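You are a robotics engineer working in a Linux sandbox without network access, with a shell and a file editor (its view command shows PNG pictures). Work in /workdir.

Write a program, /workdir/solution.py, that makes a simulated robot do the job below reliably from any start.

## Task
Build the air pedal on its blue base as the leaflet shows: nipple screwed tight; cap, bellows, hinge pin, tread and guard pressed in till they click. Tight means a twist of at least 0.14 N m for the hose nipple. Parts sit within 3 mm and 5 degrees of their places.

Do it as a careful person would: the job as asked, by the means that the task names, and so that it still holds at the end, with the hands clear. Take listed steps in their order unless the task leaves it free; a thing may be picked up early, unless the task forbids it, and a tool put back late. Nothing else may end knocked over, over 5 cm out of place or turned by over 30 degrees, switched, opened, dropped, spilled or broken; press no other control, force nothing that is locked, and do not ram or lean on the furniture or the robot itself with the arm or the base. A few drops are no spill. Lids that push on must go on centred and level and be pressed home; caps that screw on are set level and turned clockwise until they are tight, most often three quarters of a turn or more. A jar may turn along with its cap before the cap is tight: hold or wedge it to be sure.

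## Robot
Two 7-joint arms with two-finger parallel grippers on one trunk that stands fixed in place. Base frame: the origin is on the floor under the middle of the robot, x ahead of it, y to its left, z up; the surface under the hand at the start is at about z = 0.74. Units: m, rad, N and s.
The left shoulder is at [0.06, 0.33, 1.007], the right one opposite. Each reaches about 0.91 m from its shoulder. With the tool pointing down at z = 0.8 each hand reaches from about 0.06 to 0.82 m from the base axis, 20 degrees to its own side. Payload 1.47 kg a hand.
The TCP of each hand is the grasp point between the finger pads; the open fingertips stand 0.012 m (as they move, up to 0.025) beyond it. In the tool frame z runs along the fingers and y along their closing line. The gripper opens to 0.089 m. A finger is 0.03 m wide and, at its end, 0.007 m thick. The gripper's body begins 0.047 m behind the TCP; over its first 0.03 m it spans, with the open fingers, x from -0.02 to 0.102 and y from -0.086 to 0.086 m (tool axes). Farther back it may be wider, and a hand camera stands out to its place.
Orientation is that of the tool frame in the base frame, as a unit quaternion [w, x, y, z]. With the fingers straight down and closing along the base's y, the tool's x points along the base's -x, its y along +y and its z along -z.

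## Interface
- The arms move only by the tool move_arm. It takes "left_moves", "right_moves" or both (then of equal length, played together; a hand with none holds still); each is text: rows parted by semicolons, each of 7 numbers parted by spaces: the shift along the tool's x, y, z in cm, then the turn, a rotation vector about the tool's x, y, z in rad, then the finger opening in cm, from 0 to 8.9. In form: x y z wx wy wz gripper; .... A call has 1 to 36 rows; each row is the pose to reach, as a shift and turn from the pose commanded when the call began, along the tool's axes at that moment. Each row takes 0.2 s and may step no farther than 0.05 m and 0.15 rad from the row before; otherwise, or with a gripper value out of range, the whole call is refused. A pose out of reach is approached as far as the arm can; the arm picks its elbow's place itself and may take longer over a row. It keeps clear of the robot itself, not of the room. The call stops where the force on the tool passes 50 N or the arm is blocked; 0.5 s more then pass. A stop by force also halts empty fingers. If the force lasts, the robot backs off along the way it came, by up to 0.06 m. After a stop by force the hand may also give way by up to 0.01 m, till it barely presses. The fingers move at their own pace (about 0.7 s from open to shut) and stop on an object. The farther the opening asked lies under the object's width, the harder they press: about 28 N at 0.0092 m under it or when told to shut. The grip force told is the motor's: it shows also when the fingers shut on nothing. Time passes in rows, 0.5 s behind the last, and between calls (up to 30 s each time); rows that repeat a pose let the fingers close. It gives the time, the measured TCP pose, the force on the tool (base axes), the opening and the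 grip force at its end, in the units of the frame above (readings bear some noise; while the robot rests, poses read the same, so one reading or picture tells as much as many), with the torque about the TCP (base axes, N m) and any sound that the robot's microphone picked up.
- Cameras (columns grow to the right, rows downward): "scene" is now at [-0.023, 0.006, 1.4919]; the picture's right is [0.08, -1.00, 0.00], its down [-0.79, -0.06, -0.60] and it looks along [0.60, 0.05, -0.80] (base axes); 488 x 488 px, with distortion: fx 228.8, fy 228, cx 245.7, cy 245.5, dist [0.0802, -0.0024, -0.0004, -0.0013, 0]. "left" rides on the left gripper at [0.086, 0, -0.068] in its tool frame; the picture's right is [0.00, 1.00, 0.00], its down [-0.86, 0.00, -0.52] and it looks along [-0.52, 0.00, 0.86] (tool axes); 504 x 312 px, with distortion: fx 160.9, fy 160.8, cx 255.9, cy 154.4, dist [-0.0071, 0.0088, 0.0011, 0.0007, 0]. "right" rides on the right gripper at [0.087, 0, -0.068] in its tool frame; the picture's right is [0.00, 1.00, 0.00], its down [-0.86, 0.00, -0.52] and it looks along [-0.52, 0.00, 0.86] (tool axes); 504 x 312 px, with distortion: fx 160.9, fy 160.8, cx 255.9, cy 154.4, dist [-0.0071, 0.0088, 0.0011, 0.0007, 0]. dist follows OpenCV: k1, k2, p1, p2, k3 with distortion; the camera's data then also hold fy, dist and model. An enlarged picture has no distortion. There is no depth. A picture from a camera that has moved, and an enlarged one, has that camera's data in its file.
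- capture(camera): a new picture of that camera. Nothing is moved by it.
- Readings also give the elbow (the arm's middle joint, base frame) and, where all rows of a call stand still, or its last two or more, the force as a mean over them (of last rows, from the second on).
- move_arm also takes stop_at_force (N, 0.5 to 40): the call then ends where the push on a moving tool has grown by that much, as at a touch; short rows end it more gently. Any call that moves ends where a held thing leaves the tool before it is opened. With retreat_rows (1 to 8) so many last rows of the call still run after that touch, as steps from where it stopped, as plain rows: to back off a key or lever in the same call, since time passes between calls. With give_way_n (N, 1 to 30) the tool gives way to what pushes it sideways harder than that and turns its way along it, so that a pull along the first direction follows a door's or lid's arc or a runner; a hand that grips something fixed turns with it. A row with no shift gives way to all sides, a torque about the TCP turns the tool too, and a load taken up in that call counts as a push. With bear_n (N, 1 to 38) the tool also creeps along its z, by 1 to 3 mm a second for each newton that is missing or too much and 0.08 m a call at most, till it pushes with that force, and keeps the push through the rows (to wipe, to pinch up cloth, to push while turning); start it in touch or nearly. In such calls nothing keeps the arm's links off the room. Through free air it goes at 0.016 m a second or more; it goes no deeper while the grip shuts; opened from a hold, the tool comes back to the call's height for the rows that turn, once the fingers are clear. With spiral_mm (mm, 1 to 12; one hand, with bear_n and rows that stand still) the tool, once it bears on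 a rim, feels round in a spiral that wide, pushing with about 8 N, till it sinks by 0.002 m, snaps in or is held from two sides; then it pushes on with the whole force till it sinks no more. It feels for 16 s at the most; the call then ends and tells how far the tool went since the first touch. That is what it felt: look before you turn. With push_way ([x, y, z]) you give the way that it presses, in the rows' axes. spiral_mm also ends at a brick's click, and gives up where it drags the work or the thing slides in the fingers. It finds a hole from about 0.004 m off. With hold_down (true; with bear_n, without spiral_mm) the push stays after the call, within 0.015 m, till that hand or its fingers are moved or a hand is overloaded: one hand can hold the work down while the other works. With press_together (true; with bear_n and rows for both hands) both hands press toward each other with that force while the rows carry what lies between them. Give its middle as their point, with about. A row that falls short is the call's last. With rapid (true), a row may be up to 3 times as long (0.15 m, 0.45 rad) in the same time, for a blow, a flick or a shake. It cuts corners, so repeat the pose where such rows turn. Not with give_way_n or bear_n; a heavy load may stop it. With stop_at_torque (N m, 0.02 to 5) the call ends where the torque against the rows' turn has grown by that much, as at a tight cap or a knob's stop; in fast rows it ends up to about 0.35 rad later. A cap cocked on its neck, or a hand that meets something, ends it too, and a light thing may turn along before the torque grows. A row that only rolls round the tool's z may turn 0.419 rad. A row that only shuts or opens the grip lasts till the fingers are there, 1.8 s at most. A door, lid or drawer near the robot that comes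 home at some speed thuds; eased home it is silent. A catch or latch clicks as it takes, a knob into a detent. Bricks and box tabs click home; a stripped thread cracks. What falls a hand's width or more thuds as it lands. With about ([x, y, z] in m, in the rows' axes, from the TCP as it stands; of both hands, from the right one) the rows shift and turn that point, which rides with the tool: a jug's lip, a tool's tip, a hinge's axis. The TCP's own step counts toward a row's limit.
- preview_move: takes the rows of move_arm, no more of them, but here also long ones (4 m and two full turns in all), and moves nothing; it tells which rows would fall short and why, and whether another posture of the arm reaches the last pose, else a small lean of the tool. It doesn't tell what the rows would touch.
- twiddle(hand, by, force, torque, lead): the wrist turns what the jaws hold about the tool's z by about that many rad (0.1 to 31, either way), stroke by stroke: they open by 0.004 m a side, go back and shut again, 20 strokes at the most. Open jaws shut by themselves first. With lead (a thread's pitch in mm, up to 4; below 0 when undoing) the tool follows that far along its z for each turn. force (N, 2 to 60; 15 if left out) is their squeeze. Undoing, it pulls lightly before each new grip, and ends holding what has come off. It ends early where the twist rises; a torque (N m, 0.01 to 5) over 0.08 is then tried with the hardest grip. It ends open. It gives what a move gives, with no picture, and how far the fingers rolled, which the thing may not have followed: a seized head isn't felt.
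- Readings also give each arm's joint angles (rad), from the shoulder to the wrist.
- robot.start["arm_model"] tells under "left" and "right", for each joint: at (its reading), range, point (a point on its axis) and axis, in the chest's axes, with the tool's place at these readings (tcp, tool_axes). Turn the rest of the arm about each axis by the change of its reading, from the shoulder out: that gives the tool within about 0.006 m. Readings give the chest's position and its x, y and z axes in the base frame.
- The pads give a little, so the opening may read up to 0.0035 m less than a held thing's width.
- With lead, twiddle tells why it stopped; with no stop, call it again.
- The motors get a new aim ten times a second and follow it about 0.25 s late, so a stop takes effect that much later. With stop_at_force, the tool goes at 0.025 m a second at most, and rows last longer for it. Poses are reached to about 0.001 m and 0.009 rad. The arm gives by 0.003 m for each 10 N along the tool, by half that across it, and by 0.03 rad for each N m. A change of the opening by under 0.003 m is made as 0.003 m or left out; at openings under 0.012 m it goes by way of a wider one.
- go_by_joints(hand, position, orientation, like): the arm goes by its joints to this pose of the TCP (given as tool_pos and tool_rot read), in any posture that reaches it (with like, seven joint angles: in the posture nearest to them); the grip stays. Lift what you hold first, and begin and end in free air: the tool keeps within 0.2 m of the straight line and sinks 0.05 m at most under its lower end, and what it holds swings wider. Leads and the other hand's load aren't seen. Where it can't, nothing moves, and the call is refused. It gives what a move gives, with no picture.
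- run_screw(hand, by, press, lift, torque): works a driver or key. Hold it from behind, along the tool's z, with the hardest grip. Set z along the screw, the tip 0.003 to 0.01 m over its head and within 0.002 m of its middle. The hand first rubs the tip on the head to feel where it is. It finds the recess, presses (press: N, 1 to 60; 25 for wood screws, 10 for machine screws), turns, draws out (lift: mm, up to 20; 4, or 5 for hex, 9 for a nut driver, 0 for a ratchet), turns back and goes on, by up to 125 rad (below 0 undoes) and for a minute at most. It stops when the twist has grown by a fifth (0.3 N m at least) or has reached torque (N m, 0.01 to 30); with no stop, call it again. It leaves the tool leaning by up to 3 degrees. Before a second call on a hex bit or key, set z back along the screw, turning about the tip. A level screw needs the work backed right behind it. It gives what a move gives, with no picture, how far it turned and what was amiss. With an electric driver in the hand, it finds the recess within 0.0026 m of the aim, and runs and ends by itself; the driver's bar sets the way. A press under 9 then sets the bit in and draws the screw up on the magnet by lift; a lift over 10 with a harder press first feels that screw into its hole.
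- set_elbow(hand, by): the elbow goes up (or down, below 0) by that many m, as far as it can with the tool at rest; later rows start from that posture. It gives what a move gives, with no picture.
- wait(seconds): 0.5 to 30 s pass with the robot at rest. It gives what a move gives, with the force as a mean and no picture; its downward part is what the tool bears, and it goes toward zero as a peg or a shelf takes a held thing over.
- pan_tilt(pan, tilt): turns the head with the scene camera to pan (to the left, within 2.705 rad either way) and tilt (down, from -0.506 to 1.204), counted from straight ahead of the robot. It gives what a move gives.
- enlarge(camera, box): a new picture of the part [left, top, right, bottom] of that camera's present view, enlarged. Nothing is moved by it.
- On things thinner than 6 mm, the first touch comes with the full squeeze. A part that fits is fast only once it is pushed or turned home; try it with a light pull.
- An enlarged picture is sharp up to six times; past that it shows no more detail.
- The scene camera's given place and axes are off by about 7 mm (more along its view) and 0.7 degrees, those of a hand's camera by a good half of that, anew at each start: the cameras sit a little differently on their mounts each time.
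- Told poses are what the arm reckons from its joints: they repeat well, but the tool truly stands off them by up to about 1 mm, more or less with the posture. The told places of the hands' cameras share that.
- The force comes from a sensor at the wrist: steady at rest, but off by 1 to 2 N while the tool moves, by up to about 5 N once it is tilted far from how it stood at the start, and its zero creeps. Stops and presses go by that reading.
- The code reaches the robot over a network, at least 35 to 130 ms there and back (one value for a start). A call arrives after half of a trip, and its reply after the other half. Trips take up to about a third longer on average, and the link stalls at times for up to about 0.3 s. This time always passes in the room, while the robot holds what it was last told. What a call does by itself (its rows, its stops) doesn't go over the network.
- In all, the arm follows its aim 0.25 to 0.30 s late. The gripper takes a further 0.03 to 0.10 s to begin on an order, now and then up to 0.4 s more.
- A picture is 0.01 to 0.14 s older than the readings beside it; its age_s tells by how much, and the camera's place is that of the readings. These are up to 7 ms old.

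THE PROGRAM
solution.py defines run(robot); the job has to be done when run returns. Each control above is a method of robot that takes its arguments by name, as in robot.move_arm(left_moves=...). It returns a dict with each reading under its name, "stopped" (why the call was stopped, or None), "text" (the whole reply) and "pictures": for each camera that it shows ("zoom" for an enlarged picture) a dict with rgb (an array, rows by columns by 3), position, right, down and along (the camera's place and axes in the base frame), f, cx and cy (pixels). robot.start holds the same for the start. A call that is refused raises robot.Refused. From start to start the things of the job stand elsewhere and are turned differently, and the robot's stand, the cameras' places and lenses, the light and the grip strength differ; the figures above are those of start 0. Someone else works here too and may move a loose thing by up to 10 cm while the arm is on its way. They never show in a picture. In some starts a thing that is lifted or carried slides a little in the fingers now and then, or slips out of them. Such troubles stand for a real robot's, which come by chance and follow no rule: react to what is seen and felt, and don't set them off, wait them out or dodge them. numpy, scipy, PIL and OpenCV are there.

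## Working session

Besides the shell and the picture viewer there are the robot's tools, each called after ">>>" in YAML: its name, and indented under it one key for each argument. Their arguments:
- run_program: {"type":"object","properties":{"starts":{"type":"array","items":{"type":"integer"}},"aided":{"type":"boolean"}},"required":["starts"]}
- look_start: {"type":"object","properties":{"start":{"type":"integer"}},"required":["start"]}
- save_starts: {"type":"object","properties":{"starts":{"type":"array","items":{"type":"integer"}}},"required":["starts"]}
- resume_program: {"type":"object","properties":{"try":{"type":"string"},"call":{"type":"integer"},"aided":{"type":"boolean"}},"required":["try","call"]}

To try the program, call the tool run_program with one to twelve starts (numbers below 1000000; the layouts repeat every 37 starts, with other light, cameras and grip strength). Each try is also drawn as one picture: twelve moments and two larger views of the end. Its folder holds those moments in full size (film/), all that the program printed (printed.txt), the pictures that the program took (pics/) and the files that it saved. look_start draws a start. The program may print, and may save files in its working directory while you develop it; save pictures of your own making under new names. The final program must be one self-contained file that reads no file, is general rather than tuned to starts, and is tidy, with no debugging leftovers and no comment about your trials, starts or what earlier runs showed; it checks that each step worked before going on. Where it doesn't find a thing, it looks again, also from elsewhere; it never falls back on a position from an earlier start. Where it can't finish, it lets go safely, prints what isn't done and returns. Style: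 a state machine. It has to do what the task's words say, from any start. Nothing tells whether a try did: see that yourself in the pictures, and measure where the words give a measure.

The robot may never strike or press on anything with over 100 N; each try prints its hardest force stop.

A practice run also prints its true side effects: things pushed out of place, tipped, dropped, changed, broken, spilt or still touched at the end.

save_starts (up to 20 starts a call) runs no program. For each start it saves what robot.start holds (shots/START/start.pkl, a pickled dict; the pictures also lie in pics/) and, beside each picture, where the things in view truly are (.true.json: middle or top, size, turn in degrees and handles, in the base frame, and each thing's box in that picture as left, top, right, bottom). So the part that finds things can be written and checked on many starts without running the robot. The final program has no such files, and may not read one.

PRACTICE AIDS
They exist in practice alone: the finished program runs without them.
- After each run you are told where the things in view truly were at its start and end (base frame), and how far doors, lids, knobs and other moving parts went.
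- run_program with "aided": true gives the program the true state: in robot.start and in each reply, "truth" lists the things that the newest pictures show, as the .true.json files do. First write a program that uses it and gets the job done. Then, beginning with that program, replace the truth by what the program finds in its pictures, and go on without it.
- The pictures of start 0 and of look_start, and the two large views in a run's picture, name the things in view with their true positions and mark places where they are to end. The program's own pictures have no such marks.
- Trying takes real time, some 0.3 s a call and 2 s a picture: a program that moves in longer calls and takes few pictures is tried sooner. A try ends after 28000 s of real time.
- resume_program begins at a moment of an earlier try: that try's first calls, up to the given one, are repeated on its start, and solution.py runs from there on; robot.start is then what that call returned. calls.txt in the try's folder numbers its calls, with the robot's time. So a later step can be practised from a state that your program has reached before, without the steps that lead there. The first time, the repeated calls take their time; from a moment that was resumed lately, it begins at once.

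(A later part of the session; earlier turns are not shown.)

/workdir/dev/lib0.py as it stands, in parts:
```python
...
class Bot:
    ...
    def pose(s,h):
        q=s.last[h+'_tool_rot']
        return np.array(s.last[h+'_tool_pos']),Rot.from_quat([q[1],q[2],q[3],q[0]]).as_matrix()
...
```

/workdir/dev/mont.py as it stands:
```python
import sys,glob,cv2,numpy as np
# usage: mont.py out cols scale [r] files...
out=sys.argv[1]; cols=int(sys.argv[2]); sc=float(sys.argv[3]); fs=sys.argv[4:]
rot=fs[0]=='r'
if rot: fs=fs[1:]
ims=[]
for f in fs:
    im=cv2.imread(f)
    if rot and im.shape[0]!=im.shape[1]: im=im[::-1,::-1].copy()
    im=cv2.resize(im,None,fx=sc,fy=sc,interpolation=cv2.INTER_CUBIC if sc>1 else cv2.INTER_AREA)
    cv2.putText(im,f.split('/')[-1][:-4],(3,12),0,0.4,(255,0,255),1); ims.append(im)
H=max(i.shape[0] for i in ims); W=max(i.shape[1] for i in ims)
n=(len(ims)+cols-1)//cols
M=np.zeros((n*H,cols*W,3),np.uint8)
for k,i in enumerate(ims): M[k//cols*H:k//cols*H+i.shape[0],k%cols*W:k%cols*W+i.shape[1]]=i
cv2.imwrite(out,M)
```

>>> run_program:
  starts: [0]

```text
start 0: the program ran to its end; ended at 64 s after 73 calls; force stops 0; side effects: none; picture: runs/008_start0/film.png
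truly, at the start (base frame, m): return spring middle [0.729, 0.003, 0.755], turned -79.0 degrees; return spring middle [0.673, -0.165, 0.755], turned -70.0 degrees; pedal treadle middle [0.663, 0.154, 0.753], turned 91.0 degrees; hose nipple middle [0.471, -0.1, 0.752], turned -156.0 degrees; dust cap middle [0.429, -0.05, 0.747], turned -69.0 degrees; air bellows middle [0.416, 0.058, 0.755], turned -24.0 degrees; hinge pin middle [0.51, -0.241, 0.757], turned -40.0 degrees; ribbed tread middle [0.389, 0.177, 0.746], turned 147.0 degrees; toe guard middle [0.661, 0.289, 0.765], turned -36.0 degrees; tread rest middle [0.54, 0.235, 0.748], turned -90.0 degrees; pedal base middle [0.594, 0.0, 0.763], turned -90.0 degrees; pedal parts board middle [0.54, -0.23, 0.75], turned -51.0 degrees; shaft cap middle [0.532, 0.464, 0.756], turned -90.0 degrees
truly, at the end (base frame, m): return spring middle [0.729, 0.003, 0.755], turned -79.0 degrees; return spring middle [0.673, -0.165, 0.755], turned -70.0 degrees; pedal treadle middle [0.663, 0.154, 0.753], turned 91.0 degrees; hose nipple middle [0.471, -0.1, 0.752], turned -156.0 degrees; dust cap middle [0.429, -0.05, 0.747], turned -69.0 degrees; air bellows middle [0.416, 0.058, 0.755], turned -24.0 degrees; hinge pin middle [0.51, -0.241, 0.757], turned -40.0 degrees; ribbed tread middle [0.389, 0.177, 0.746], turned 147.0 degrees; toe guard middle [0.661, 0.289, 0.765], turned -36.0 degrees; pedal base middle [0.594, 0.0, 0.763], turned -90.0 degrees; pedal parts board middle [0.54, -0.23, 0.75], turned -51.0 degrees; tread rest middle [0.54, 0.235, 0.748], turned -90.0 degrees; green spade terminal middle [0.509, -0.586, 0.743], turned -180.0 degrees; green motor wire middle [0.576, -0.509, 0.748]; black spade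 terminal middle [0.549, -0.586, 0.743], turned -180.0 degrees; black motor wire middle [0.598, -0.525, 0.75]
0888  
go left [ 0.594  -0.1242  0.8579] err [ 0.8    18.6771  5.1807] ang 0.022 F [-0.1, 0.4, -0.1] open 0.0888  left hand out of reach, approached as far as the arm can: row 5 (row 5: the arm is stretched; short by 0.018 m and 0.017 rad)
go left [0.55 0.   0.95] err [-1.5 -1.4 -1. ] ang 0.005 F [-0.1, -0.2, 0.4] open 0.0888  
go left [0.5267 0.     0.9062] err [0.8257 0.8    0.4372] ang 0.004 F [-0.2, -0.2, -0.1] open 0.0888  
go left [ 0.594  -0.0673  0.9062] err [ 0.2    -0.4743  0.2372] ang 0.004 F [0.1, -0.1, 0.1] open 0.0888  
go left [0.594  0.1242 0.8579] err [-0.7    -0.3771 -1.2193] ang 0.002 F [-0.4, -0.8, -0.1] open 0.0888  
go left [0.663  0.1022 0.882 ] err [0.4    0.7704 0.6384] ang 0.003 F [-0.3, -0.3, -0.2] open 0.0888  
go left [0.663  0.3214 0.8455] err [-0.1    -1.2516 -0.7711] ang 0.007 F [-0.1, -0.2, 0.7] open 0.0888  
go left [0.661  0.2243 0.946 ] err [ 0.5     1.3111 -0.4487] ang 0.011 F [-0.5, 0.5, -0.3] open 0.0888  
go left [0.5921 0.4083 0.8976] err [-0.642  -1.0655 -0.234 ] ang 0.003 F [-0.1, 0.2, 0.0] open 0.0888  
go left [0.6822 0.0423 0.8234] err [-0.9859 -0.2817  0.8447] ang 0.006 F [0.1, -0.3, 0.1] open 0.0888  
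go left [0.45 0.1  0.95] err [-0.2  0.3 -0.8] ang 0.004 F [-0.2, -0.3, -0.5] open 0.0888  
go left [0.4488 0.1425 0.8772] err [-0.3154  0.5344 -0.6389] ang 0.007 F [-0.4, -0.1, 0.1] open 0.0888  
go left [0.4586 0.2842 0.8064] err [ 0.1009 -0.0733  0.2674] ang 0.007 F [-0.1, -0.4, 0.4] open 0.0888  
go left [0.4578 0.1223 0.8052] err [-0.4851 -1.1435  0.5907] ang 0.003 F [-0.3, -0.8, 0.1] open 0.0888  
go left [ 0.3765 -0.0028  0.8464] err [ 1.1163  0.3498 -0.4912] ang 0.007 F [-0.3, -0.3, -0.2] open 0.0888  
go left [ 0.4961 -0.169   0.8334] err [-1.1134 -0.2015  0.5708] ang 0.007 F [-0.1, -0.1, -0.1] open 0.0888  
go left [ 0.4571 -0.0617  0.8113] err [-0.8527 -0.8199 -0.9792] ang 0.007 F [-0.6, -0.3, -0.4] open 0.0888  
go left [ 0.4541 -0.119   0.8284] err [ 0.9866  0.6985 -0.8292] ang 0.008 F [-0.2, -0.3, -0.2] open 0.0888  
go left [ 0.4673 -0.0361  0.8063] err [-0.1199 -0.2473  0.5208] ang 0.006 F [0.0, 0.2, -0.2] open 0.0888  
go left [ 0.4447 -0.093   0.8025] err [-0.2613  0.1291  0.2005] ang 0.006 F [-0.2, -0.1, -0.1] open 0.0888  
go left [ 0.4  -0.05  0.9 ] err [ 0.5 -0.5 -0.5] ang 0.003 F [-0.2, -0.2, 0.0] open 0.0888  
grip left 8.9 0.0888 0.0 F [-0.1, -0.2, -0.1]  
grip left 6 0.0599 0.1 F [-0.4, -0.4, -0.2]  
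grip left 3 0.03 0.2 F [-0.1, -0.4, -0.1]  
grip left 0 0.0 22.8 F [-0.4, -0.3, -0.1]
```

```bash
cd /workdir; d=$(ls -d runs/*|tail -1); echo $d; grep -i -e reach -e stop $d/printed.txt | cut -c1-250; python3 dev/mont.py /tmp/m.png 6 0.5 r $(ls $d/pics/*.png | grep -v 000_)
```

```text
runs/008_start0
go left [ 0.594  -0.1242  0.8579] err [ 0.8    18.6771  5.1807] ang 0.022 F [-0.1, 0.4, -0.1] open 0.0888  left hand out of reach, approached as far as the arm can: row 5 (row 5: the arm is stretched; short by 0.018 m and 0.017 rad)
```

View /tmp/m.png

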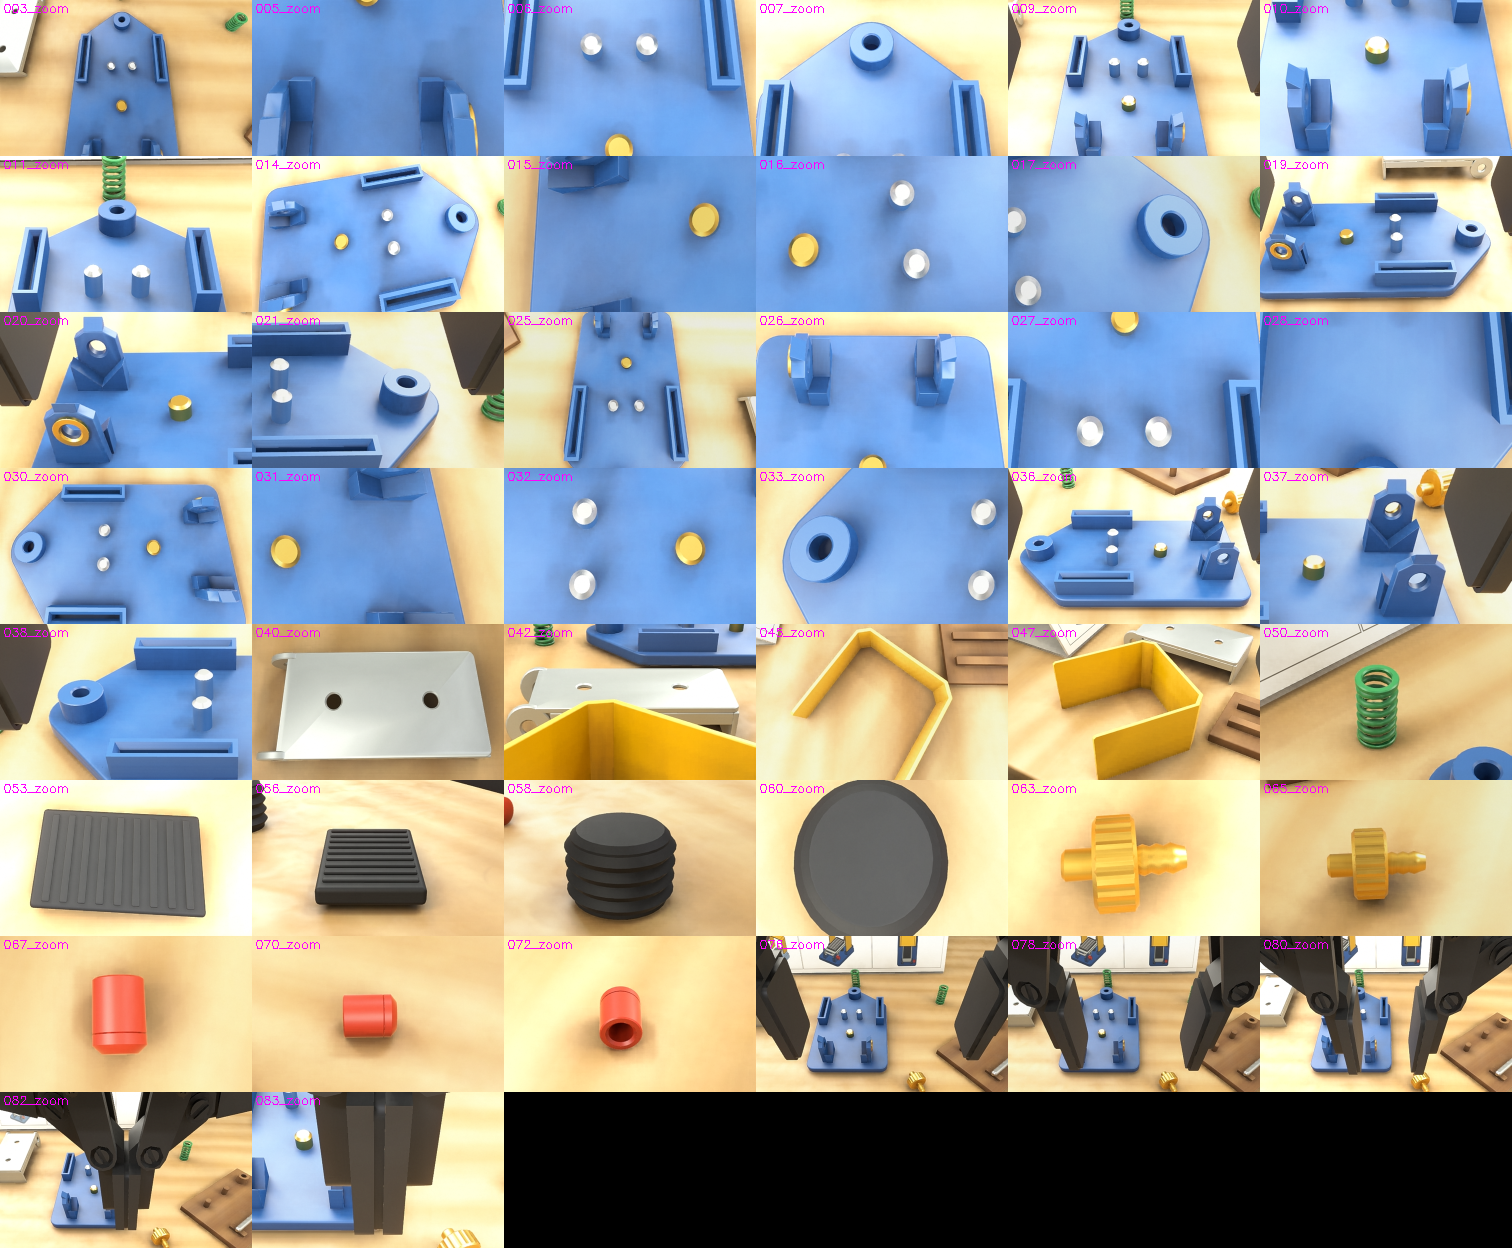

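```bash
mkdir -p /workdir/src; cd /workdir; cat > src/a_geom.py <<'E'
import itertools

import cv2
import numpy as np
from scipy.spatial import ConvexHull
from scipy.spatial.transform import Rotation

MM = 0.001
UP = np.array([0.0, 0.0, 1.0])
rad = np.radians


# ----------------------------------------------------------------------------
# Rigid motions (4 x 4 matrices) and convex solids
# ----------------------------------------------------------------------------

def rot(w):
    return Rotation.from_rotvec(w).as_matrix()


def rotvec(R):
    return Rotation.from_matrix(R).as_rotvec()


def rot_x(a):
    c, s = np.cos(a), np.sin(a)
    return np.array([[1, 0, 0], [0, c, -s], [0, s, c]])


def rot_y(a):
    c, s = np.cos(a), np.sin(a)
    return np.array([[c, 0, s], [0, 1, 0], [-s, 0, c]])


def rot_z(a):
    c, s = np.cos(a), np.sin(a)
    return np.array([[c, -s, 0], [s, c, 0], [0, 0, 1]])


def frame(p=(0, 0, 0), R=None):
    T = np.eye(4)
    T[:3, 3] = p
    if R is not None:
        T[:3, :3] = R
    return T


def inv(T):
    return frame(-T[:3, :3].T @ T[:3, 3], T[:3, :3].T)


def carry(T, points):
    return np.asarray(points, float) @ T[:3, :3].T + T[:3, 3]


def shifted(T, d):
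    return frame(T[:3, 3] + d, T[:3, :3])


def turned(T, w, centre):
    """T turned by the rotation vector w about a point, both in the outer frame."""
    R = rot(w)
    return frame(centre + R @ (T[:3, 3] - centre), R @ T[:3, :3])


def unit(v):
    v = np.asarray(v, float)
    return v / (np.linalg.norm(v, axis=-1, keepdims=True) + 1e-12)


def heading(v):
    return np.arctan2(v[1], v[0])


def wrap(a):
    return (a + np.pi) % (2 * np.pi) - np.pi


def angle(u, v):
    return np.arccos(np.clip(unit(u) @ unit(v), -1, 1))


def swing(u, v):
    """The shortest rotation vector that takes direction u to direction v."""
    return unit(np.cross(u, v)) * angle(u, v)


class Solid:
    """A convex body given by its corners in mm. drawn: 2 all edges show, 1 its outline, 0 none."""

    def __init__(self, corners, drawn=2):
        self.corners = np.asarray(corners, float) * MM
        self.drawn = drawn
        hull = ConvexHull(self.corners)
        eq = hull.equations
        self.planes = eq[np.unique(np.round(eq * [1, 1, 1, 100], 4) + 0.0, axis=0, return_index=True)[1]]
        i, k = np.nonzero(hull.neighbors > np.arange(len(eq))[:, None])
        j = hull.neighbors[i, k]
        bend = np.sum(eq[i, :3] * eq[j, :3], axis=1)
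        i, j, k, bend = (a[bend < 0.9999] for a in (i, j, k, bend))
        self.edges = np.stack([hull.simplices[i, (k + 1) % 3], hull.simplices[i, (k + 2) % 3]], 1)
        self.sides = np.stack([eq[i, :3], eq[j, :3]], 1)
        self.sharp = bend < 0.85
        self.middle = (self.corners.min(0) + self.corners.max(0)) / 2
        self.radius = np.linalg.norm(self.corners - self.middle, axis=1).max()

    def gap(self, points):
        """How far points lie outside the solid (never overstated); negative inside."""
        return (points @ self.planes[:, :3].T + self.planes[:, 3]).max(-1)

    def hides(self, points, eye, skin=0.00015):
        a = points @ self.planes[:, :3].T + self.planes[:, 3] + skin
        b = self.planes[:, :3] @ eye + self.planes[:, 3] + skin
        t = a / np.where(np.abs(a - b) < 1e-12, 1e-12, a - b)
        enter = np.where(a > 0, np.where(b > 0, 9.0, t), 0.0).max(1)
        leave = np.where((a <= 0) & (b > 0), t, 1.0).min(1)
        return enter < leave


class Mark:
    """A closed line (mm) on a face with the given normal, such as the rim of a hole."""

    def __init__(self, corners, normal):
        self.corners = np.asarray(corners, float) * MM
        n = len(self.corners)
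        self.edges = np.stack([np.arange(n), (np.arange(n) + 1) % n], 1)
        self.normal = np.asarray(normal, float)


def ring(r, level, at=(0, 0), axis=2, n=32):
    t = (np.arange(n) + 0.5) * 2 * np.pi / n
    return np.insert(np.stack([at[0] + r * np.cos(t), at[1] + r * np.sin(t)], 1), axis, level, axis=1)


def lathe(profile, at=(0, 0), axis=2, n=32, drawn=2):
    return Solid(np.vstack([ring(r, level, at, axis, n) for r, level in profile]), drawn)


def prism(outline, low, high, axis=2, drawn=2):
    outline = np.asarray(outline, float)
    return Solid(np.vstack([np.insert(outline, axis, level, axis=1) for level in (low, high)]), drawn)


def block(x, y, z, drawn=2):
    return Solid(list(itertools.product(x, y, z)), drawn)


def arc(at, r, start, end, n=6):
    t = rad(np.linspace(start, end, n))
    return np.stack([at[0] + r * np.cos(t), at[1] + r * np.sin(t)], 1)


class Shape:
    """A rigid thing: convex solids, and marks on their faces."""

    def __init__(self, solids, marks=()):
        self.solids, self.marks = list(solids), list(marks)
        self.corners = np.vstack([s.corners for s in self.solids + self.marks])
        self.middle = (self.corners.min(0) + self.corners.max(0)) / 2
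        self.radius = np.linalg.norm(self.corners - self.middle, axis=1).max()

    def gap(self, points):
        return np.min([s.gap(points) for s in self.solids], axis=0)

    def hides(self, points, eye):
        hidden = np.zeros(len(points), bool)
        ray = unit(points - eye)
        for s in self.solids:
            near = ~hidden & (np.linalg.norm(np.cross(ray, s.middle - eye), axis=1) < s.radius)
            if near.any():
                hidden[near] = s.hides(points[near], eye)
        return hidden

    def seen_edges(self, eye):
        """Corner pairs of the edges that face the eye, and for outline edges their outward side."""
        pairs, outward, first = [], [], 0
        for s in self.solids:
            if s.drawn:
                ray = unit(eye - s.corners[s.edges[:, 0]])
                facing = np.einsum('eij,ej->ei', s.sides, ray)
                outline = (facing[:, 0] > 0) != (facing[:, 1] > 0)
                keep = outline | ((facing > 0.05).all(1) & s.sharp & (s.drawn == 2))
                pairs.append(s.edges[keep] + first)
                outward.append((s.sides.sum(1) * outline[:, None])[keep])
            first += len(s.corners)
        for m in self.marks:
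            if unit(eye - m.corners.mean(0)) @ m.normal > 0.2:
                pairs.append(m.edges + first)
                outward.append(np.zeros((len(m.edges), 3)))
            first += len(m.corners)
        return np.vstack(pairs), np.vstack(outward)


# ----------------------------------------------------------------------------
# Pictures
# ----------------------------------------------------------------------------

class View:
    """A picture with its camera. mount: the camera's error in its own axes (shift, turn)."""

    def __init__(self, data, mount=None):
        self.rgb = np.asarray(data['rgb'])
        self.height, self.width = self.rgb.shape[:2]
        axes = np.array([data['right'], data['down'], data['along']], float).T
        u, _, vt = np.linalg.svd(axes)
        self.told = frame(data['position'], u @ vt)
        self.f = np.array([data['f'], data.get('fy', data['f'])], float)
        self.centre = np.array([data['cx'], data['cy']], float)
        self.dist = data.get('dist')
        self.remount(np.zeros(6) if mount is None else mount)
        self.smooth = cv2.GaussianBlur(self.rgb.astype(np.float32), (0, 0), 0.8)

    def remount(self, mount):
        self.pose = self.told @ frame(mount[:3], rot(mount[3:6]))
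        self.eye = self.pose[:3, 3]

    def depth(self, points):
        return (np.asarray(points) - self.eye) @ self.pose[:3, 2]

    def project(self, points):
        q = (np.asarray(points) - self.eye) @ self.pose[:3, :3]
        xy = q[..., :2] / np.maximum(q[..., 2:], 1e-3)
        if self.dist is not None:
            r2 = np.minimum(np.sum(xy ** 2, -1, keepdims=True), 6.0)
            xy = xy * (1 + r2 * (self.dist[0] + r2 * self.dist[1]))
        return xy * self.f + self.centre - 0.5

    def rays(self, pixels):
        xy = bent = (np.asarray(pixels, float) + 0.5 - self.centre) / self.f
        if self.dist is not None:
            for _ in range(6):
                r2 = np.sum(xy ** 2, -1, keepdims=True)
                xy = bent / (1 + r2 * (self.dist[0] + r2 * self.dist[1]))
        return np.concatenate([xy, np.ones_like(xy[..., :1])], -1) @ self.pose[:3, :3].T

    def on_level(self, pixels, z):
        d = self.rays(pixels)
        return self.eye + d * ((z - self.eye[2]) / np.minimum(d[..., 2:], -1e-3))

    def inside(self, pixels, margin=0):
        size = np.array([self.width, self.height])
        return ((pixels >= margin) & (pixels <= size - 1 - margin)).all(-1)

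    def sample(self, image, pixels):
        p = np.asarray(pixels, np.float32)
        flat = p.reshape(len(p), -1, 2)
        out = cv2.remap(image, flat[..., 0], flat[..., 1], cv2.INTER_LINEAR, borderMode=cv2.BORDER_REPLICATE)
        return out.reshape(p.shape[:-1] + image.shape[2:])


class Outline:
    """Points along the edges of a shape that a view should show."""

    def __init__(self, view, shape, pose, covers=(), spacing=5.0):
        eye = carry(inv(pose), view.eye)
        pairs, outward = shape.seen_edges(eye)
        ends = view.project(carry(pose, shape.corners))[pairs]
        length = np.minimum(np.linalg.norm(ends[:, 1] - ends[:, 0], axis=1), 2000)
        total = np.cumsum(length)
        marks = np.arange(spacing / 2, total[-1], spacing)
        k = np.searchsorted(total, marks)
        self.pairs, self.share = pairs[k], (1 - (total[k] - marks) / length[k])[:, None]
        self.outward = outward[k]
        along = unit(ends[k, 1] - ends[k, 0])
        self.normals = along[:, ::-1] * [1, -1]
        self.points = self.on(shape.corners)
        world = carry(pose, self.points)
        self.pixels = view.project(world)
        self.keep(view.inside(self.pixels, 4) & (view.depth(world) > 0.02))
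        self.keep(~shape.hides(self.points, eye))
        for other, T in covers:
            back = inv(T)
            self.keep(~other.hides(carry(back @ pose, self.points), carry(back, view.eye)))
        beyond = view.project(carry(pose, self.points + 0.0002 * self.outward)) - self.pixels
        self.normals[np.sum(beyond * self.normals, 1) < 0] *= -1

    def on(self, corners):
        return corners[self.pairs[:, 0]] * (1 - self.share) + corners[self.pairs[:, 1]] * self.share

    def keep(self, which):
        for name in ('pairs', 'share', 'outward', 'normals', 'points', 'pixels'):
            setattr(self, name, getattr(self, name)[which])

    def search(self, view, reach):
        """Finds the nearest strong colour step across each point: sets found (pixels) and weight."""
        n = len(self.points)
        if n == 0:
            self.found, self.weight, self.offset = np.zeros((0, 2)), np.zeros(0), np.zeros(0)
            return
        steps = np.arange(-int(np.ceil(reach)) - 2, int(np.ceil(reach)) + 3)
        along = self.normals[:, ::-1] * [1, -1]
        grid = (self.pixels[:, None, None] + steps[None, :, None, None] * self.normals[:, None, None]
                + np.array([-1.5, 0, 1.5])[None, None, :, None] * along[:, None, None])
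        colour = view.sample(view.smooth, grid).mean(2)
        slope = np.linalg.norm(colour[:, 2:] - colour[:, :-2], axis=2) / 2
        mid = slope[:, 1:-1]
        peak = (mid >= slope[:, :-2]) & (mid >= slope[:, 2:])
        score = peak * np.sqrt(np.minimum(mid, 25)) * np.exp(-0.5 * (steps[2:-2] / (0.7 * reach)) ** 2)
        k, rows = score.argmax(1), np.arange(n)
        a, b, c = slope[rows, k], slope[rows, k + 1], slope[rows, k + 2]
        self.offset = steps[k + 2] + np.clip(0.5 * (a - c) / np.minimum(a - 2 * b + c, -1e-6), -0.5, 0.5)
        self.found = self.pixels + self.offset[:, None] * self.normals
        self.weight = np.clip((b - 2.5) / 8, 0, 1) * peak[rows, k]


def solve(residuals, x, weight, scale, spread, prior=None, rounds=3):
    """Robust Gauss-Newton with a Gaussian prior; returns the solution and its covariance."""
    x = np.array(x, float)
    prior = np.zeros(len(x)) if prior is None else prior
    r = residuals(x)
    J = np.stack([(residuals(x + 1e-5 * e) - r) / 1e-5 for e in np.eye(len(x))], 1)
    step, stiff = np.zeros(len(x)), 1 / np.asarray(spread, float) ** 2
    for _ in range(rounds):
        w = weight / (1 + ((r + J @ step) / scale) ** 2) ** 2 / max(1.0, scale) ** 2
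        H = J.T @ (J * w[:, None]) + np.diag(stiff)
        step = -np.linalg.solve(H, J.T @ (w * r) + stiff * (x - prior))
    return x + step, np.linalg.inv(H)
E
cat > dev/vt.py <<'E'
import sys,json,glob,os
sys.path.insert(0,'/workdir')
exec(open('/workdir/src/a_geom.py').read())
np.set_printoptions(precision=4,suppress=True,linewidth=170)
def load(path,mount=None):
    path=path[:-4] if path.endswith('.png') else path
    d=json.load(open(path+'.json')); d['rgb']=cv2.imread(path+'.png')[...,::-1].copy()
    v=View(d,mount); v.name=os.path.basename(path); return v
def pic(run,n,mount=None):
    return load(glob.glob(f'/workdir/runs/{run:03d}_*/pics/{n:03d}_*.png')[0],mount)
def overlay(v,items,sc=2,covers=(),spacing=3):
    im=cv2.resize(v.rgb[...,::-1],None,fx=sc,fy=sc,interpolation=cv2.INTER_CUBIC)
    for sh,T in items:
        o=Outline(v,sh,T,[c for c in list(items)+list(covers) if c[1] is not T],spacing)
        for p in (o.pixels+0.5)*sc-0.5: cv2.circle(im,(int(round(p[0]*4)),int(round(p[1]*4))),3,(255,0,255),-1,cv2.LINE_AA,2)
    if v.height!=v.width: im=im[::-1,::-1].copy()
    cv2.putText(im,getattr(v,'name',''),(3,12),0,0.4,(0,0,255),1)
    return im
def tile(ims,cols,out='/tmp/m.png'):
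    H=max(i.shape[0] for i in ims); W=max(i.shape[1] for i in ims); n=(len(ims)+cols-1)//cols
    M=np.zeros((n*H,cols*W,3),np.uint8)
    for k,i in enumerate(ims): M[k//cols*H:k//cols*H+i.shape[0],k%cols*W:k%cols*W+i.shape[1]]=i
    cv2.imwrite(out,M)
def rectify(v,T,xr,yr,res=5,grid=10):
    # plane z=0 of frame T; x right, y up
    xs=np.arange(xr[0],xr[1],1/res); ys=np.arange(yr[1],yr[0],-1/res)
    X,Y=np.meshgrid(xs,ys); P=carry(T,np.stack([X,Y,0*X],-1)*MM)
    p=v.project(P).astype(np.float32)
    im=cv2.remap(v.rgb[...,::-1].copy(),p[...,0],p[...,1],cv2.INTER_CUBIC)
    o=im.copy()
    for x in range(int(np.ceil(xr[0]/grid))*grid,xr[1],grid):
        u=int((x-xr[0])*res); cv2.line(o,(u,0),(u,len(ys)),(0,0,0),1); cv2.putText(im,str(x),(u+1,10),0,0.35,(0,0,255),1)
    for y in range(int(np.ceil(yr[0]/grid))*grid,yr[1],grid):
        u=int((yr[1]-y)*res); cv2.line(o,(0,u),(len(xs),u),(0,0,0),1); cv2.putText(im,str(y),(1,u-1),0,0.35,(0,0,255),1)
    return cv2.addWeighted(im,0.7,o,0.3,0)
E
cat > /tmp/t.py <<'E'
exec(open('/workdir/dev/vt.py').read())
# rough mount calibration from stud / post / boss-top centres (blob centroids)
from scipy.optimize import least_squares
obs=[]
for n in (3,14,25,30,9,19,36):
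    v=pic(8,n); hsv=cv2.cvtColor(v.rgb,cv2.COLOR_RGB2HSV).astype(int)
    blue=((hsv[...,0]>95)&(hsv[...,0]<125)&(hsv[...,1]>50)).astype(np.uint8)
    N,lab,st,ce=cv2.connectedComponentsWithStats(1-blue)
    for k,P in enumerate(([0.575,0,0.757],[0.618,0.013,0.765],[0.618,-0.013,0.765])):
        p=v.project(np.array(P)); d=np.linalg.norm(ce-p,axis=1)+1e3*((st[:,4]<60)|(st[:,4]>2500)); j=d.argmin()
        print(n,k,ce[j],p,st[j,4]); 
        if n in (3,14,25,30) or k>0: obs.append((v,k,ce[j]))
def f(x):
    r=[]
    for v,k,q in obs:
        v.remount(x[:6]); r+=list(v.project(x[6+3*k:9+3*k])-q)
    return np.r_[r,x[:3]/0.004,x[3:6]/0.007]
s=least_squares(f,np.r_[np.zeros(6),0.575,0,0.757,0.618,0.013,0.765,0.618,-0.013,0.765],loss='soft_l1')
print(s.x,s.fun)
m=s.x[:6]
B=frame([0.594,0,0.74])
ims=[rectify(pic(8,30,m),shifted(B,[0,0,0.008]),(-105,105),(-65,65),4),rectify(pic(8,14,m),shifted(B,[0,0,0.022]),(-105,105),(-65,65),4),
 rectify(pic(8,20,m),frame([0.594,0.030,0.74],rot_x(np.pi/2)),(-105,-10),(0,55),8,5),rectify(pic(8,20,m),frame([0.594,-0.036,0.74],rot_x(np.pi/2)),(-105,-10),(0,55),8,5)]
tile(ims,2)
E
python3 /tmp/t.py
```

```text
3 0 [260.1622 100.5968] [261.5617 119.6886] 444
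3 1 [281.45 180.57] [282.2113 196.8922] 200
3 2 [239.1707 180.522 ] [240.6699 196.859 ] 205
14 0 [324.5752 141.0146] [302.6396 144.8066] 751
14 1 [232.7786 194.1841] [211.8195 197.8014] 429
14 2 [219.6274 128.5456] [196.9851 132.7747] 526
25 0 [258.7683 210.9488] [259.4751 190.332 ] 410
25 1 [232.7238 124.9171] [232.8497  98.8161] 362
25 2 [285.0135 125.2351] [286.9933  99.0254] 370
30 0 [196.3205 153.2779] [220.8719 151.7305] 727
30 1 [296.7114 119.8659] [322.8423 118.2203] 537
30 2 [294.3    187.6357] [318.9164 186.2779] 420
9 0 [262.0314 106.0665] [265.1454 123.6524] 797
9 1 [290.7176 189.0802] [293.088  200.6917] 262
9 2 [233.1667 188.845 ] [236.8392 200.628 ] 258
19 0 [330.2146 151.2062] [309.7319 153.3243] 713
19 1 [232.907  188.9109] [212.4554 187.7293] 258
19 2 [229.9288 151.2977] [207.9343 150.3273] 309
36 0 [198.5671 148.6386] [221.438  153.0431] 700
36 1 [295.9708 150.0073] [320.1035 151.2886] 274
36 2 [293.5336 183.7899] [316.2806 184.7702] 238
[ 0.     -0.0004  0.0012  0.0036  0.0033 -0.0008  0.5646 -0.0002  0.7556  0.6079  0.0129  0.7634  0.6079 -0.0131  0.7635] [ 0.0023  0.175  -0.0033  0.9045 -0.1471  0.793   0.2791  0.0068 -0.1371  0.2431 -0.1372  0.3683 -0.1485 -0.6029 -0.0742 -0.9067  0.0553 -0.8112 -0.298   0.1599  0.1183
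  0.0243  0.1865  0.0299  0.86   -0.7575  0.8489 -0.5994  0.2277 -0.6251  0.3967 -0.5872 -1.5229  2.2048 -1.4565  2.0583  0.0038 -0.1091  0.3032  0.5137  0.4665 -0.1093]
```

View /tmp/m.png

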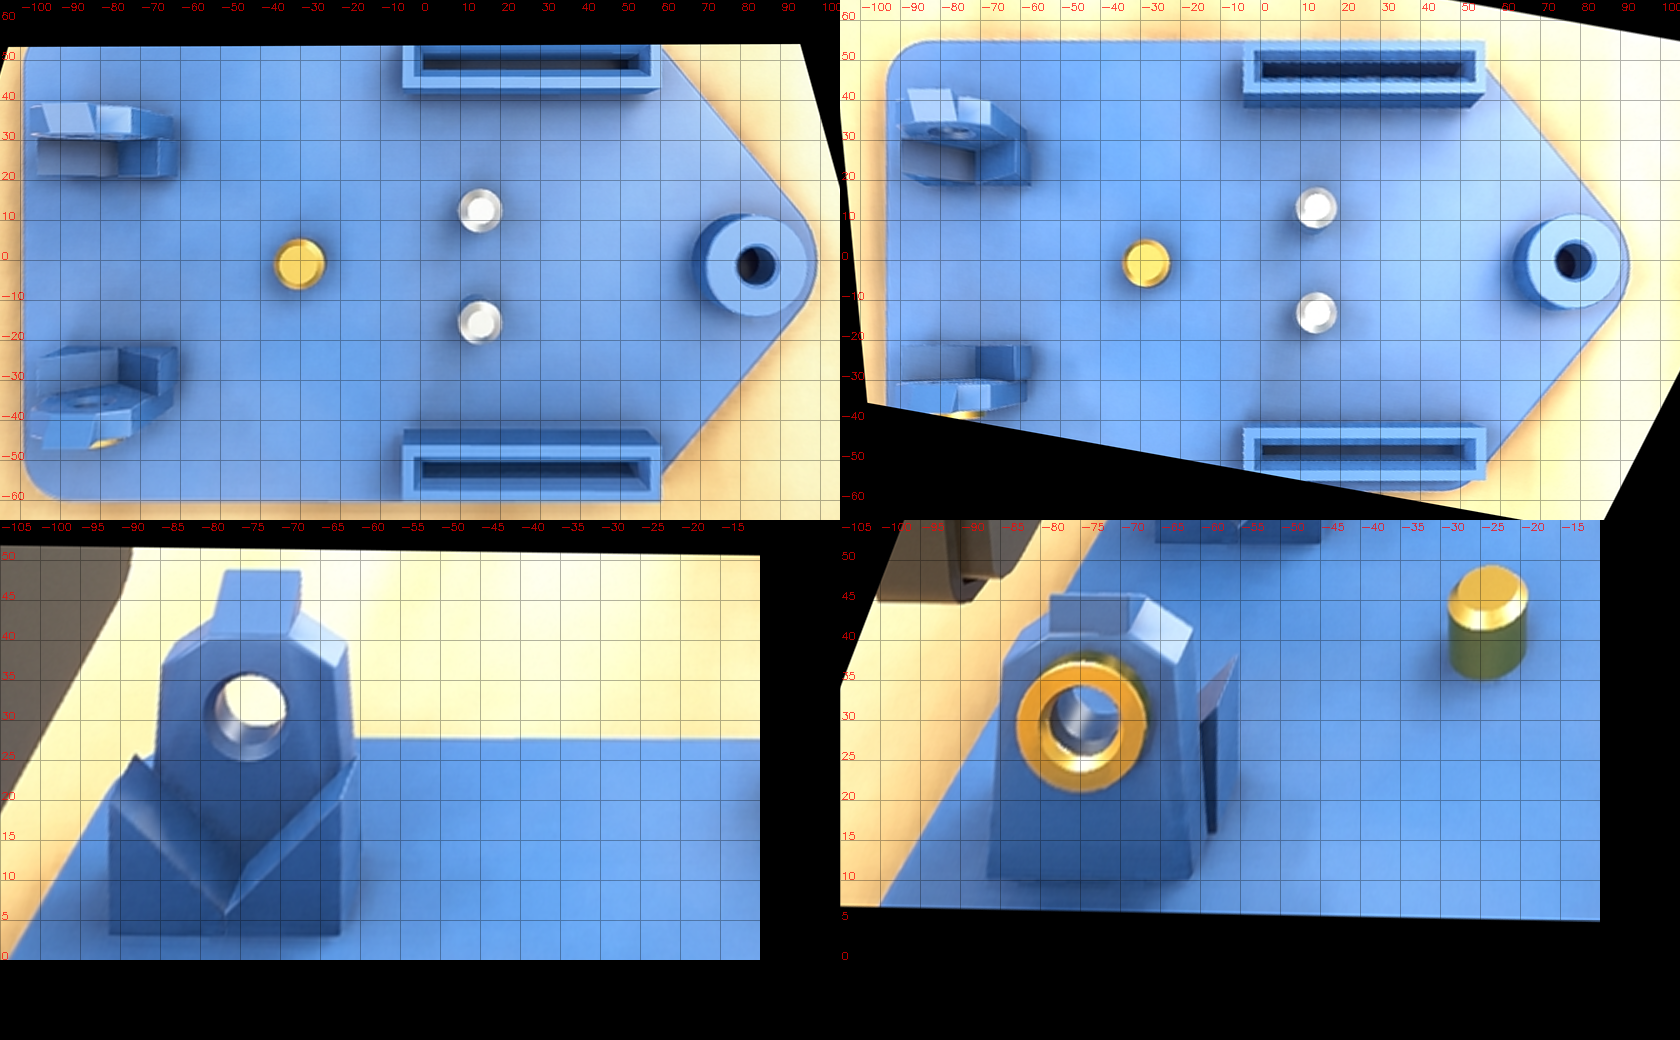

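```bash
cd /workdir; cat > dev/pfit.py <<'E'
exec(open('/workdir/dev/vt.py').read())
def pfit(build,params,fixed,views,mounts,pose0,free_mount=True,reaches=(10,6,4,3,2,2),pv=0.0004,pose_sd=(3,3,0.3,0.001,0.001,0.05),verbose=True,psd=2.0):
    """views: list of (view, mount index). returns params, pose, mounts"""
    names=[k for k in params if k not in fixed]; n=len(names); nm=len(mounts); nv=len(views)
    x=np.zeros(n+6+6*nm+3*nv)
    spread=np.r_[[psd*MM]*n,np.array(pose_sd)*[MM,MM,MM,1,1,1],([0.004]*3+[0.007]*3 if free_mount else [1e-7]*6)*nm,[pv]*(3*nv)]
    cache={}
    def shape(x):
        key=tuple(x[:n])
        if key not in cache:
            p=dict(params); p.update({k:params[k]+x[i]*1000 for i,k in enumerate(names)}); cache[key]=build(**p)
        return cache[key]
    def pose(x): return frame(pose0[:3,3]+x[n:n+3],rot(x[n+3:n+6])@pose0[:3,:3])
    def setv(x):
        for i,(v,m) in enumerate(views):
            v.remount(mounts[m]+x[n+6+6*m:n+12+6*m]); v.eye=v.eye+x[n+6+6*nm+3*i:][:3]
    for reach in reaches:
        setv(x); sh=shape(x); T=pose(x); outs=[]
        for v,m in views:
            o=Outline(v,sh,T,(),4); o.search(v,reach); outs.append(o)
        def res(x):
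            setv(x); sh=shape(x); T=pose(x)
            return np.concatenate([np.sum((v.project(carry(T,o.on(sh.corners)))-o.found)*o.normals,1) for (v,m),o in zip(views,outs)])
        w=np.concatenate([o.weight for o in outs])
        x,C=solve(res,x,w,max(reach/3,0.7),spread)
        r=res(x)
        if verbose: print(reach,len(r),'med',np.median(np.abs(r[w>0.5])))
    p=dict(params); p.update({k:round(params[k]+x[i]*1000,2) for i,k in enumerate(names)})
    print({k:float(v) for k,v in p.items()}); T=pose(x); print('pose',T[:3,3],np.degrees(rotvec(T[:3,:3])))
    ms=[mounts[m]+x[n+6+6*m:n+12+6*m] for m in range(nm)]; print('mounts',[m*1000 for m in ms]); 
    if verbose: print('view offs',(x[n+6+6*nm:]*1000).reshape(-1,3).round(2).tolist())
    setv(x)
    return shape(x),T,ms
E
cat > /tmp/t.py <<'E'
exec(open('/workdir/dev/pfit.py').read())
def build(t,hw,xb,xs,rt,xt,sx,sr,sz,sc,sr2,px,py,pr,pz,pc,pr2,bx,br,bz,bh,s0,s1,sy0,sy1,szz,i0,i1,iy0,iy1,lx,ly0,ly1,lw0,lw1,lz1,lw2,lz2,hz,hr,cw,cy0,cy1,cz0,cz1,ur,uy,ui):
    half=np.vstack([arc((xt-rt,0),rt,5,48,5),arc((xs,hw-10),10,50,90,4),arc((xb+10,hw-10),10,90,180,7)])
    S=[prism(np.vstack([half,half*[1,-1]]),0,t,drawn=1),lathe([(sr,t),(sr,sz-sc),(sr2,sz)],(sx,0)),lathe([(br,t),(br,bz)],(bx,0))]
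    M=[Mark(ring(bh,bz,(bx,0)),UP),Mark(ring(ui,-uy,(lx,hz),1),[0,-1,0])]
    S.append(lathe([(ur,-ly1),(ur,-uy)],(lx,hz),1))
    for s in (1,-1):
        S.append(lathe([(pr,t),(pr,pz-pc),(pr2,pz)],(px,s*py)))
        S.append(block((s0,s1),(s*sy0,s*sy1),(t,szz)))
        M.append(Mark([(i0,s*iy0,szz),(i1,s*iy0,szz),(i1,s*iy1,szz),(i0,s*iy1,szz)],UP))
        S.append(prism([(lx+k*w,z) for k in(1,-1) for w,z in((lw0,t),(lw1,lz1),(lw2,lz2))],s*ly0,s*ly1,1))
        S.append(prism([(s*ly0,lz2),(s*ly1,lz2),(s*ly1,47)],lx-5,lx+5,0,0))
        M.append(Mark(ring(hr,s*ly0,(lx,hz),1),[0,-s,0]))
        for k in (1,-1): S.append(prism([(lx,t),(lx+k*cw,t),(lx+k*cw,cz1),(lx,cz0)],s*cy0,s*cy1,1))
    return Shape(S,M)
P=dict(t=8,hw=60,xb=-99,xs=50,rt=16,xt=99,sx=-29.5,sr=6,sz=17,sc=1.5,sr2=4.5,px=14,py=13,pr=5,pz=25,pc=2,pr2=3,bx=78,br=12,bz=21,bh=5,s0=-4,s1=56,sy0=41.5,sy1=54.5,szz=23,i0=-1.5,i1=53.5,iy0=44.5,iy1=51.5,lx=-74,ly0=30,ly1=36,lw0=13,lw1=11.5,lz1=37,lw2=6,lz2=42,hz=30,hr=5.5,cw=14.5,cy0=21,cy1=29.5,cz0=11.6,cz1=26,ur=8,uy=38,ui=5.5)
views=[(pic(8,n),0) for n in (3,5,6,7,9,10,11,14,15,16,17,19,20,21,25,26,27,30,31,32,33,36,37,38)]+[(pic(6,20),0),(pic(6,21),0)]+[(pic(5,n),1) for n in(4,5,6,7,9,10,11,15,16)]
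sh,T,ms=pfit(build,P,['xb'],views,[np.array([0,-0.0004,0.0012,0.0036,0.0033,-0.0008]),np.zeros(6)],frame([0.594,0,0.74]),reaches=(16,12,8,6,4,3,2,2),pose_sd=(3,3,3,0.0001,0.0001,0.05))
tile([overlay(views[i][0],[(sh,T)],1.5) for i in (4,11,12,17,21,33)],2)
E
time python3 /tmp/t.py
```

```text
16 25669 med 0.6207858737514016
12 24610 med 0.38985390760151056
8 25016 med 0.26645255576237104
6 25061 med 0.22429910107836845
4 25086 med 0.19572293118235182
3 25143 med 0.17632965379804091
2 25127 med 0.15758111181993034
2 25117 med 0.15322383005356788
{'t': 8.38, 'hw': 59.55, 'xb': -99.0, 'xs': 49.29, 'rt': 19.55, 'xt': 97.99, 'sx': -29.55, 'sr': 5.99, 'sz': 17.48, 'sc': 1.62, 'sr2': 4.51, 'px': 13.46, 'py': 13.02, 'pr': 5.01, 'pz': 24.5, 'pc': 2.08, 'pr2': 3.02, 'bx': 78.32, 'br': 11.8, 'bz': 20.28, 'bh': 4.53, 's0': -4.58, 's1': 55.5, 'sy0': 41.49, 'sy1': 54.58, 'szz': 22.46, 'i0': -2.02, 'i1': 52.94, 'iy0': 44.08, 'iy1': 51.99, 'lx': -74.61, 'ly0': 29.92, 'ly1': 35.84, 'lw0': 12.81, 'lw1': 10.96, 'lz1': 35.28, 'lw2': 4.97, 'lz2': 39.47, 'hz': 29.35, 'hr': 5.52, 'cw': 13.92, 'cy0': 21.03, 'cy1': 29.82, 'cz0': 10.98, 'cz1': 24.8, 'ur': 7.8, 'uy': 38.07, 'ui': 5.26}
pose [ 0.5944 -0.0001  0.7405] [ 0.005   0.0033 -0.0478]
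mounts [array([ 0.672 , -1.8264,  1.6798, -0.5106,  0.3687, -0.8716]), array([  3.1429,  -2.7678,   1.8063,  -8.224 , -11.9903,  -1.48  ])]
view offs [[0.19, 0.04, 0.01], [0.19, 0.08, 0.26], [0.26, 0.14, 0.35], [0.21, 0.15, 0.34], [-0.18, 0.4, -0.17], [-0.15, 0.36, -0.17], [-0.02, 0.5, -0.2], [0.09, 0.08, 0.1], [0.02, 0.08, 0.27], [0.09, 0.14, 0.3], [0.04, 0.03, 0.42], [-0.27, -0.16, -0.1], [-0.16, -0.21, -0.0], [-0.04, 0.1, -0.17], [0.36, 0.0, -0.39], [0.08, 0.32, -0.56], [-0.06, 0.25, -0.22], [-0.14, -0.04, -0.12], [0.02, 0.18, 0.11], [0.01, 0.21, -0.09], [0.16, 0.09, 0.33], [-0.61, -1.04, 0.68], [-0.51, -0.42, 0.1], [-0.08, -0.01, -0.24], [0.15, -0.63, -0.38], [0.07, -0.46, -0.48], [-0.05, -0.14, 0.24], [-0.18, 0.27, -0.06], [0.36, -0.18, -0.08], [-0.08, -0.03, 0.29], [-0.32, 0.37, -0.0], [0.11, -0.2, -0.1], [0.12, -0.41, -0.03], [0.15, 0.07, -0.45], [0.19, 0.02, 0.22]]
real	0m26.781s
user	0m24.939s
sys	0m4.641s
```

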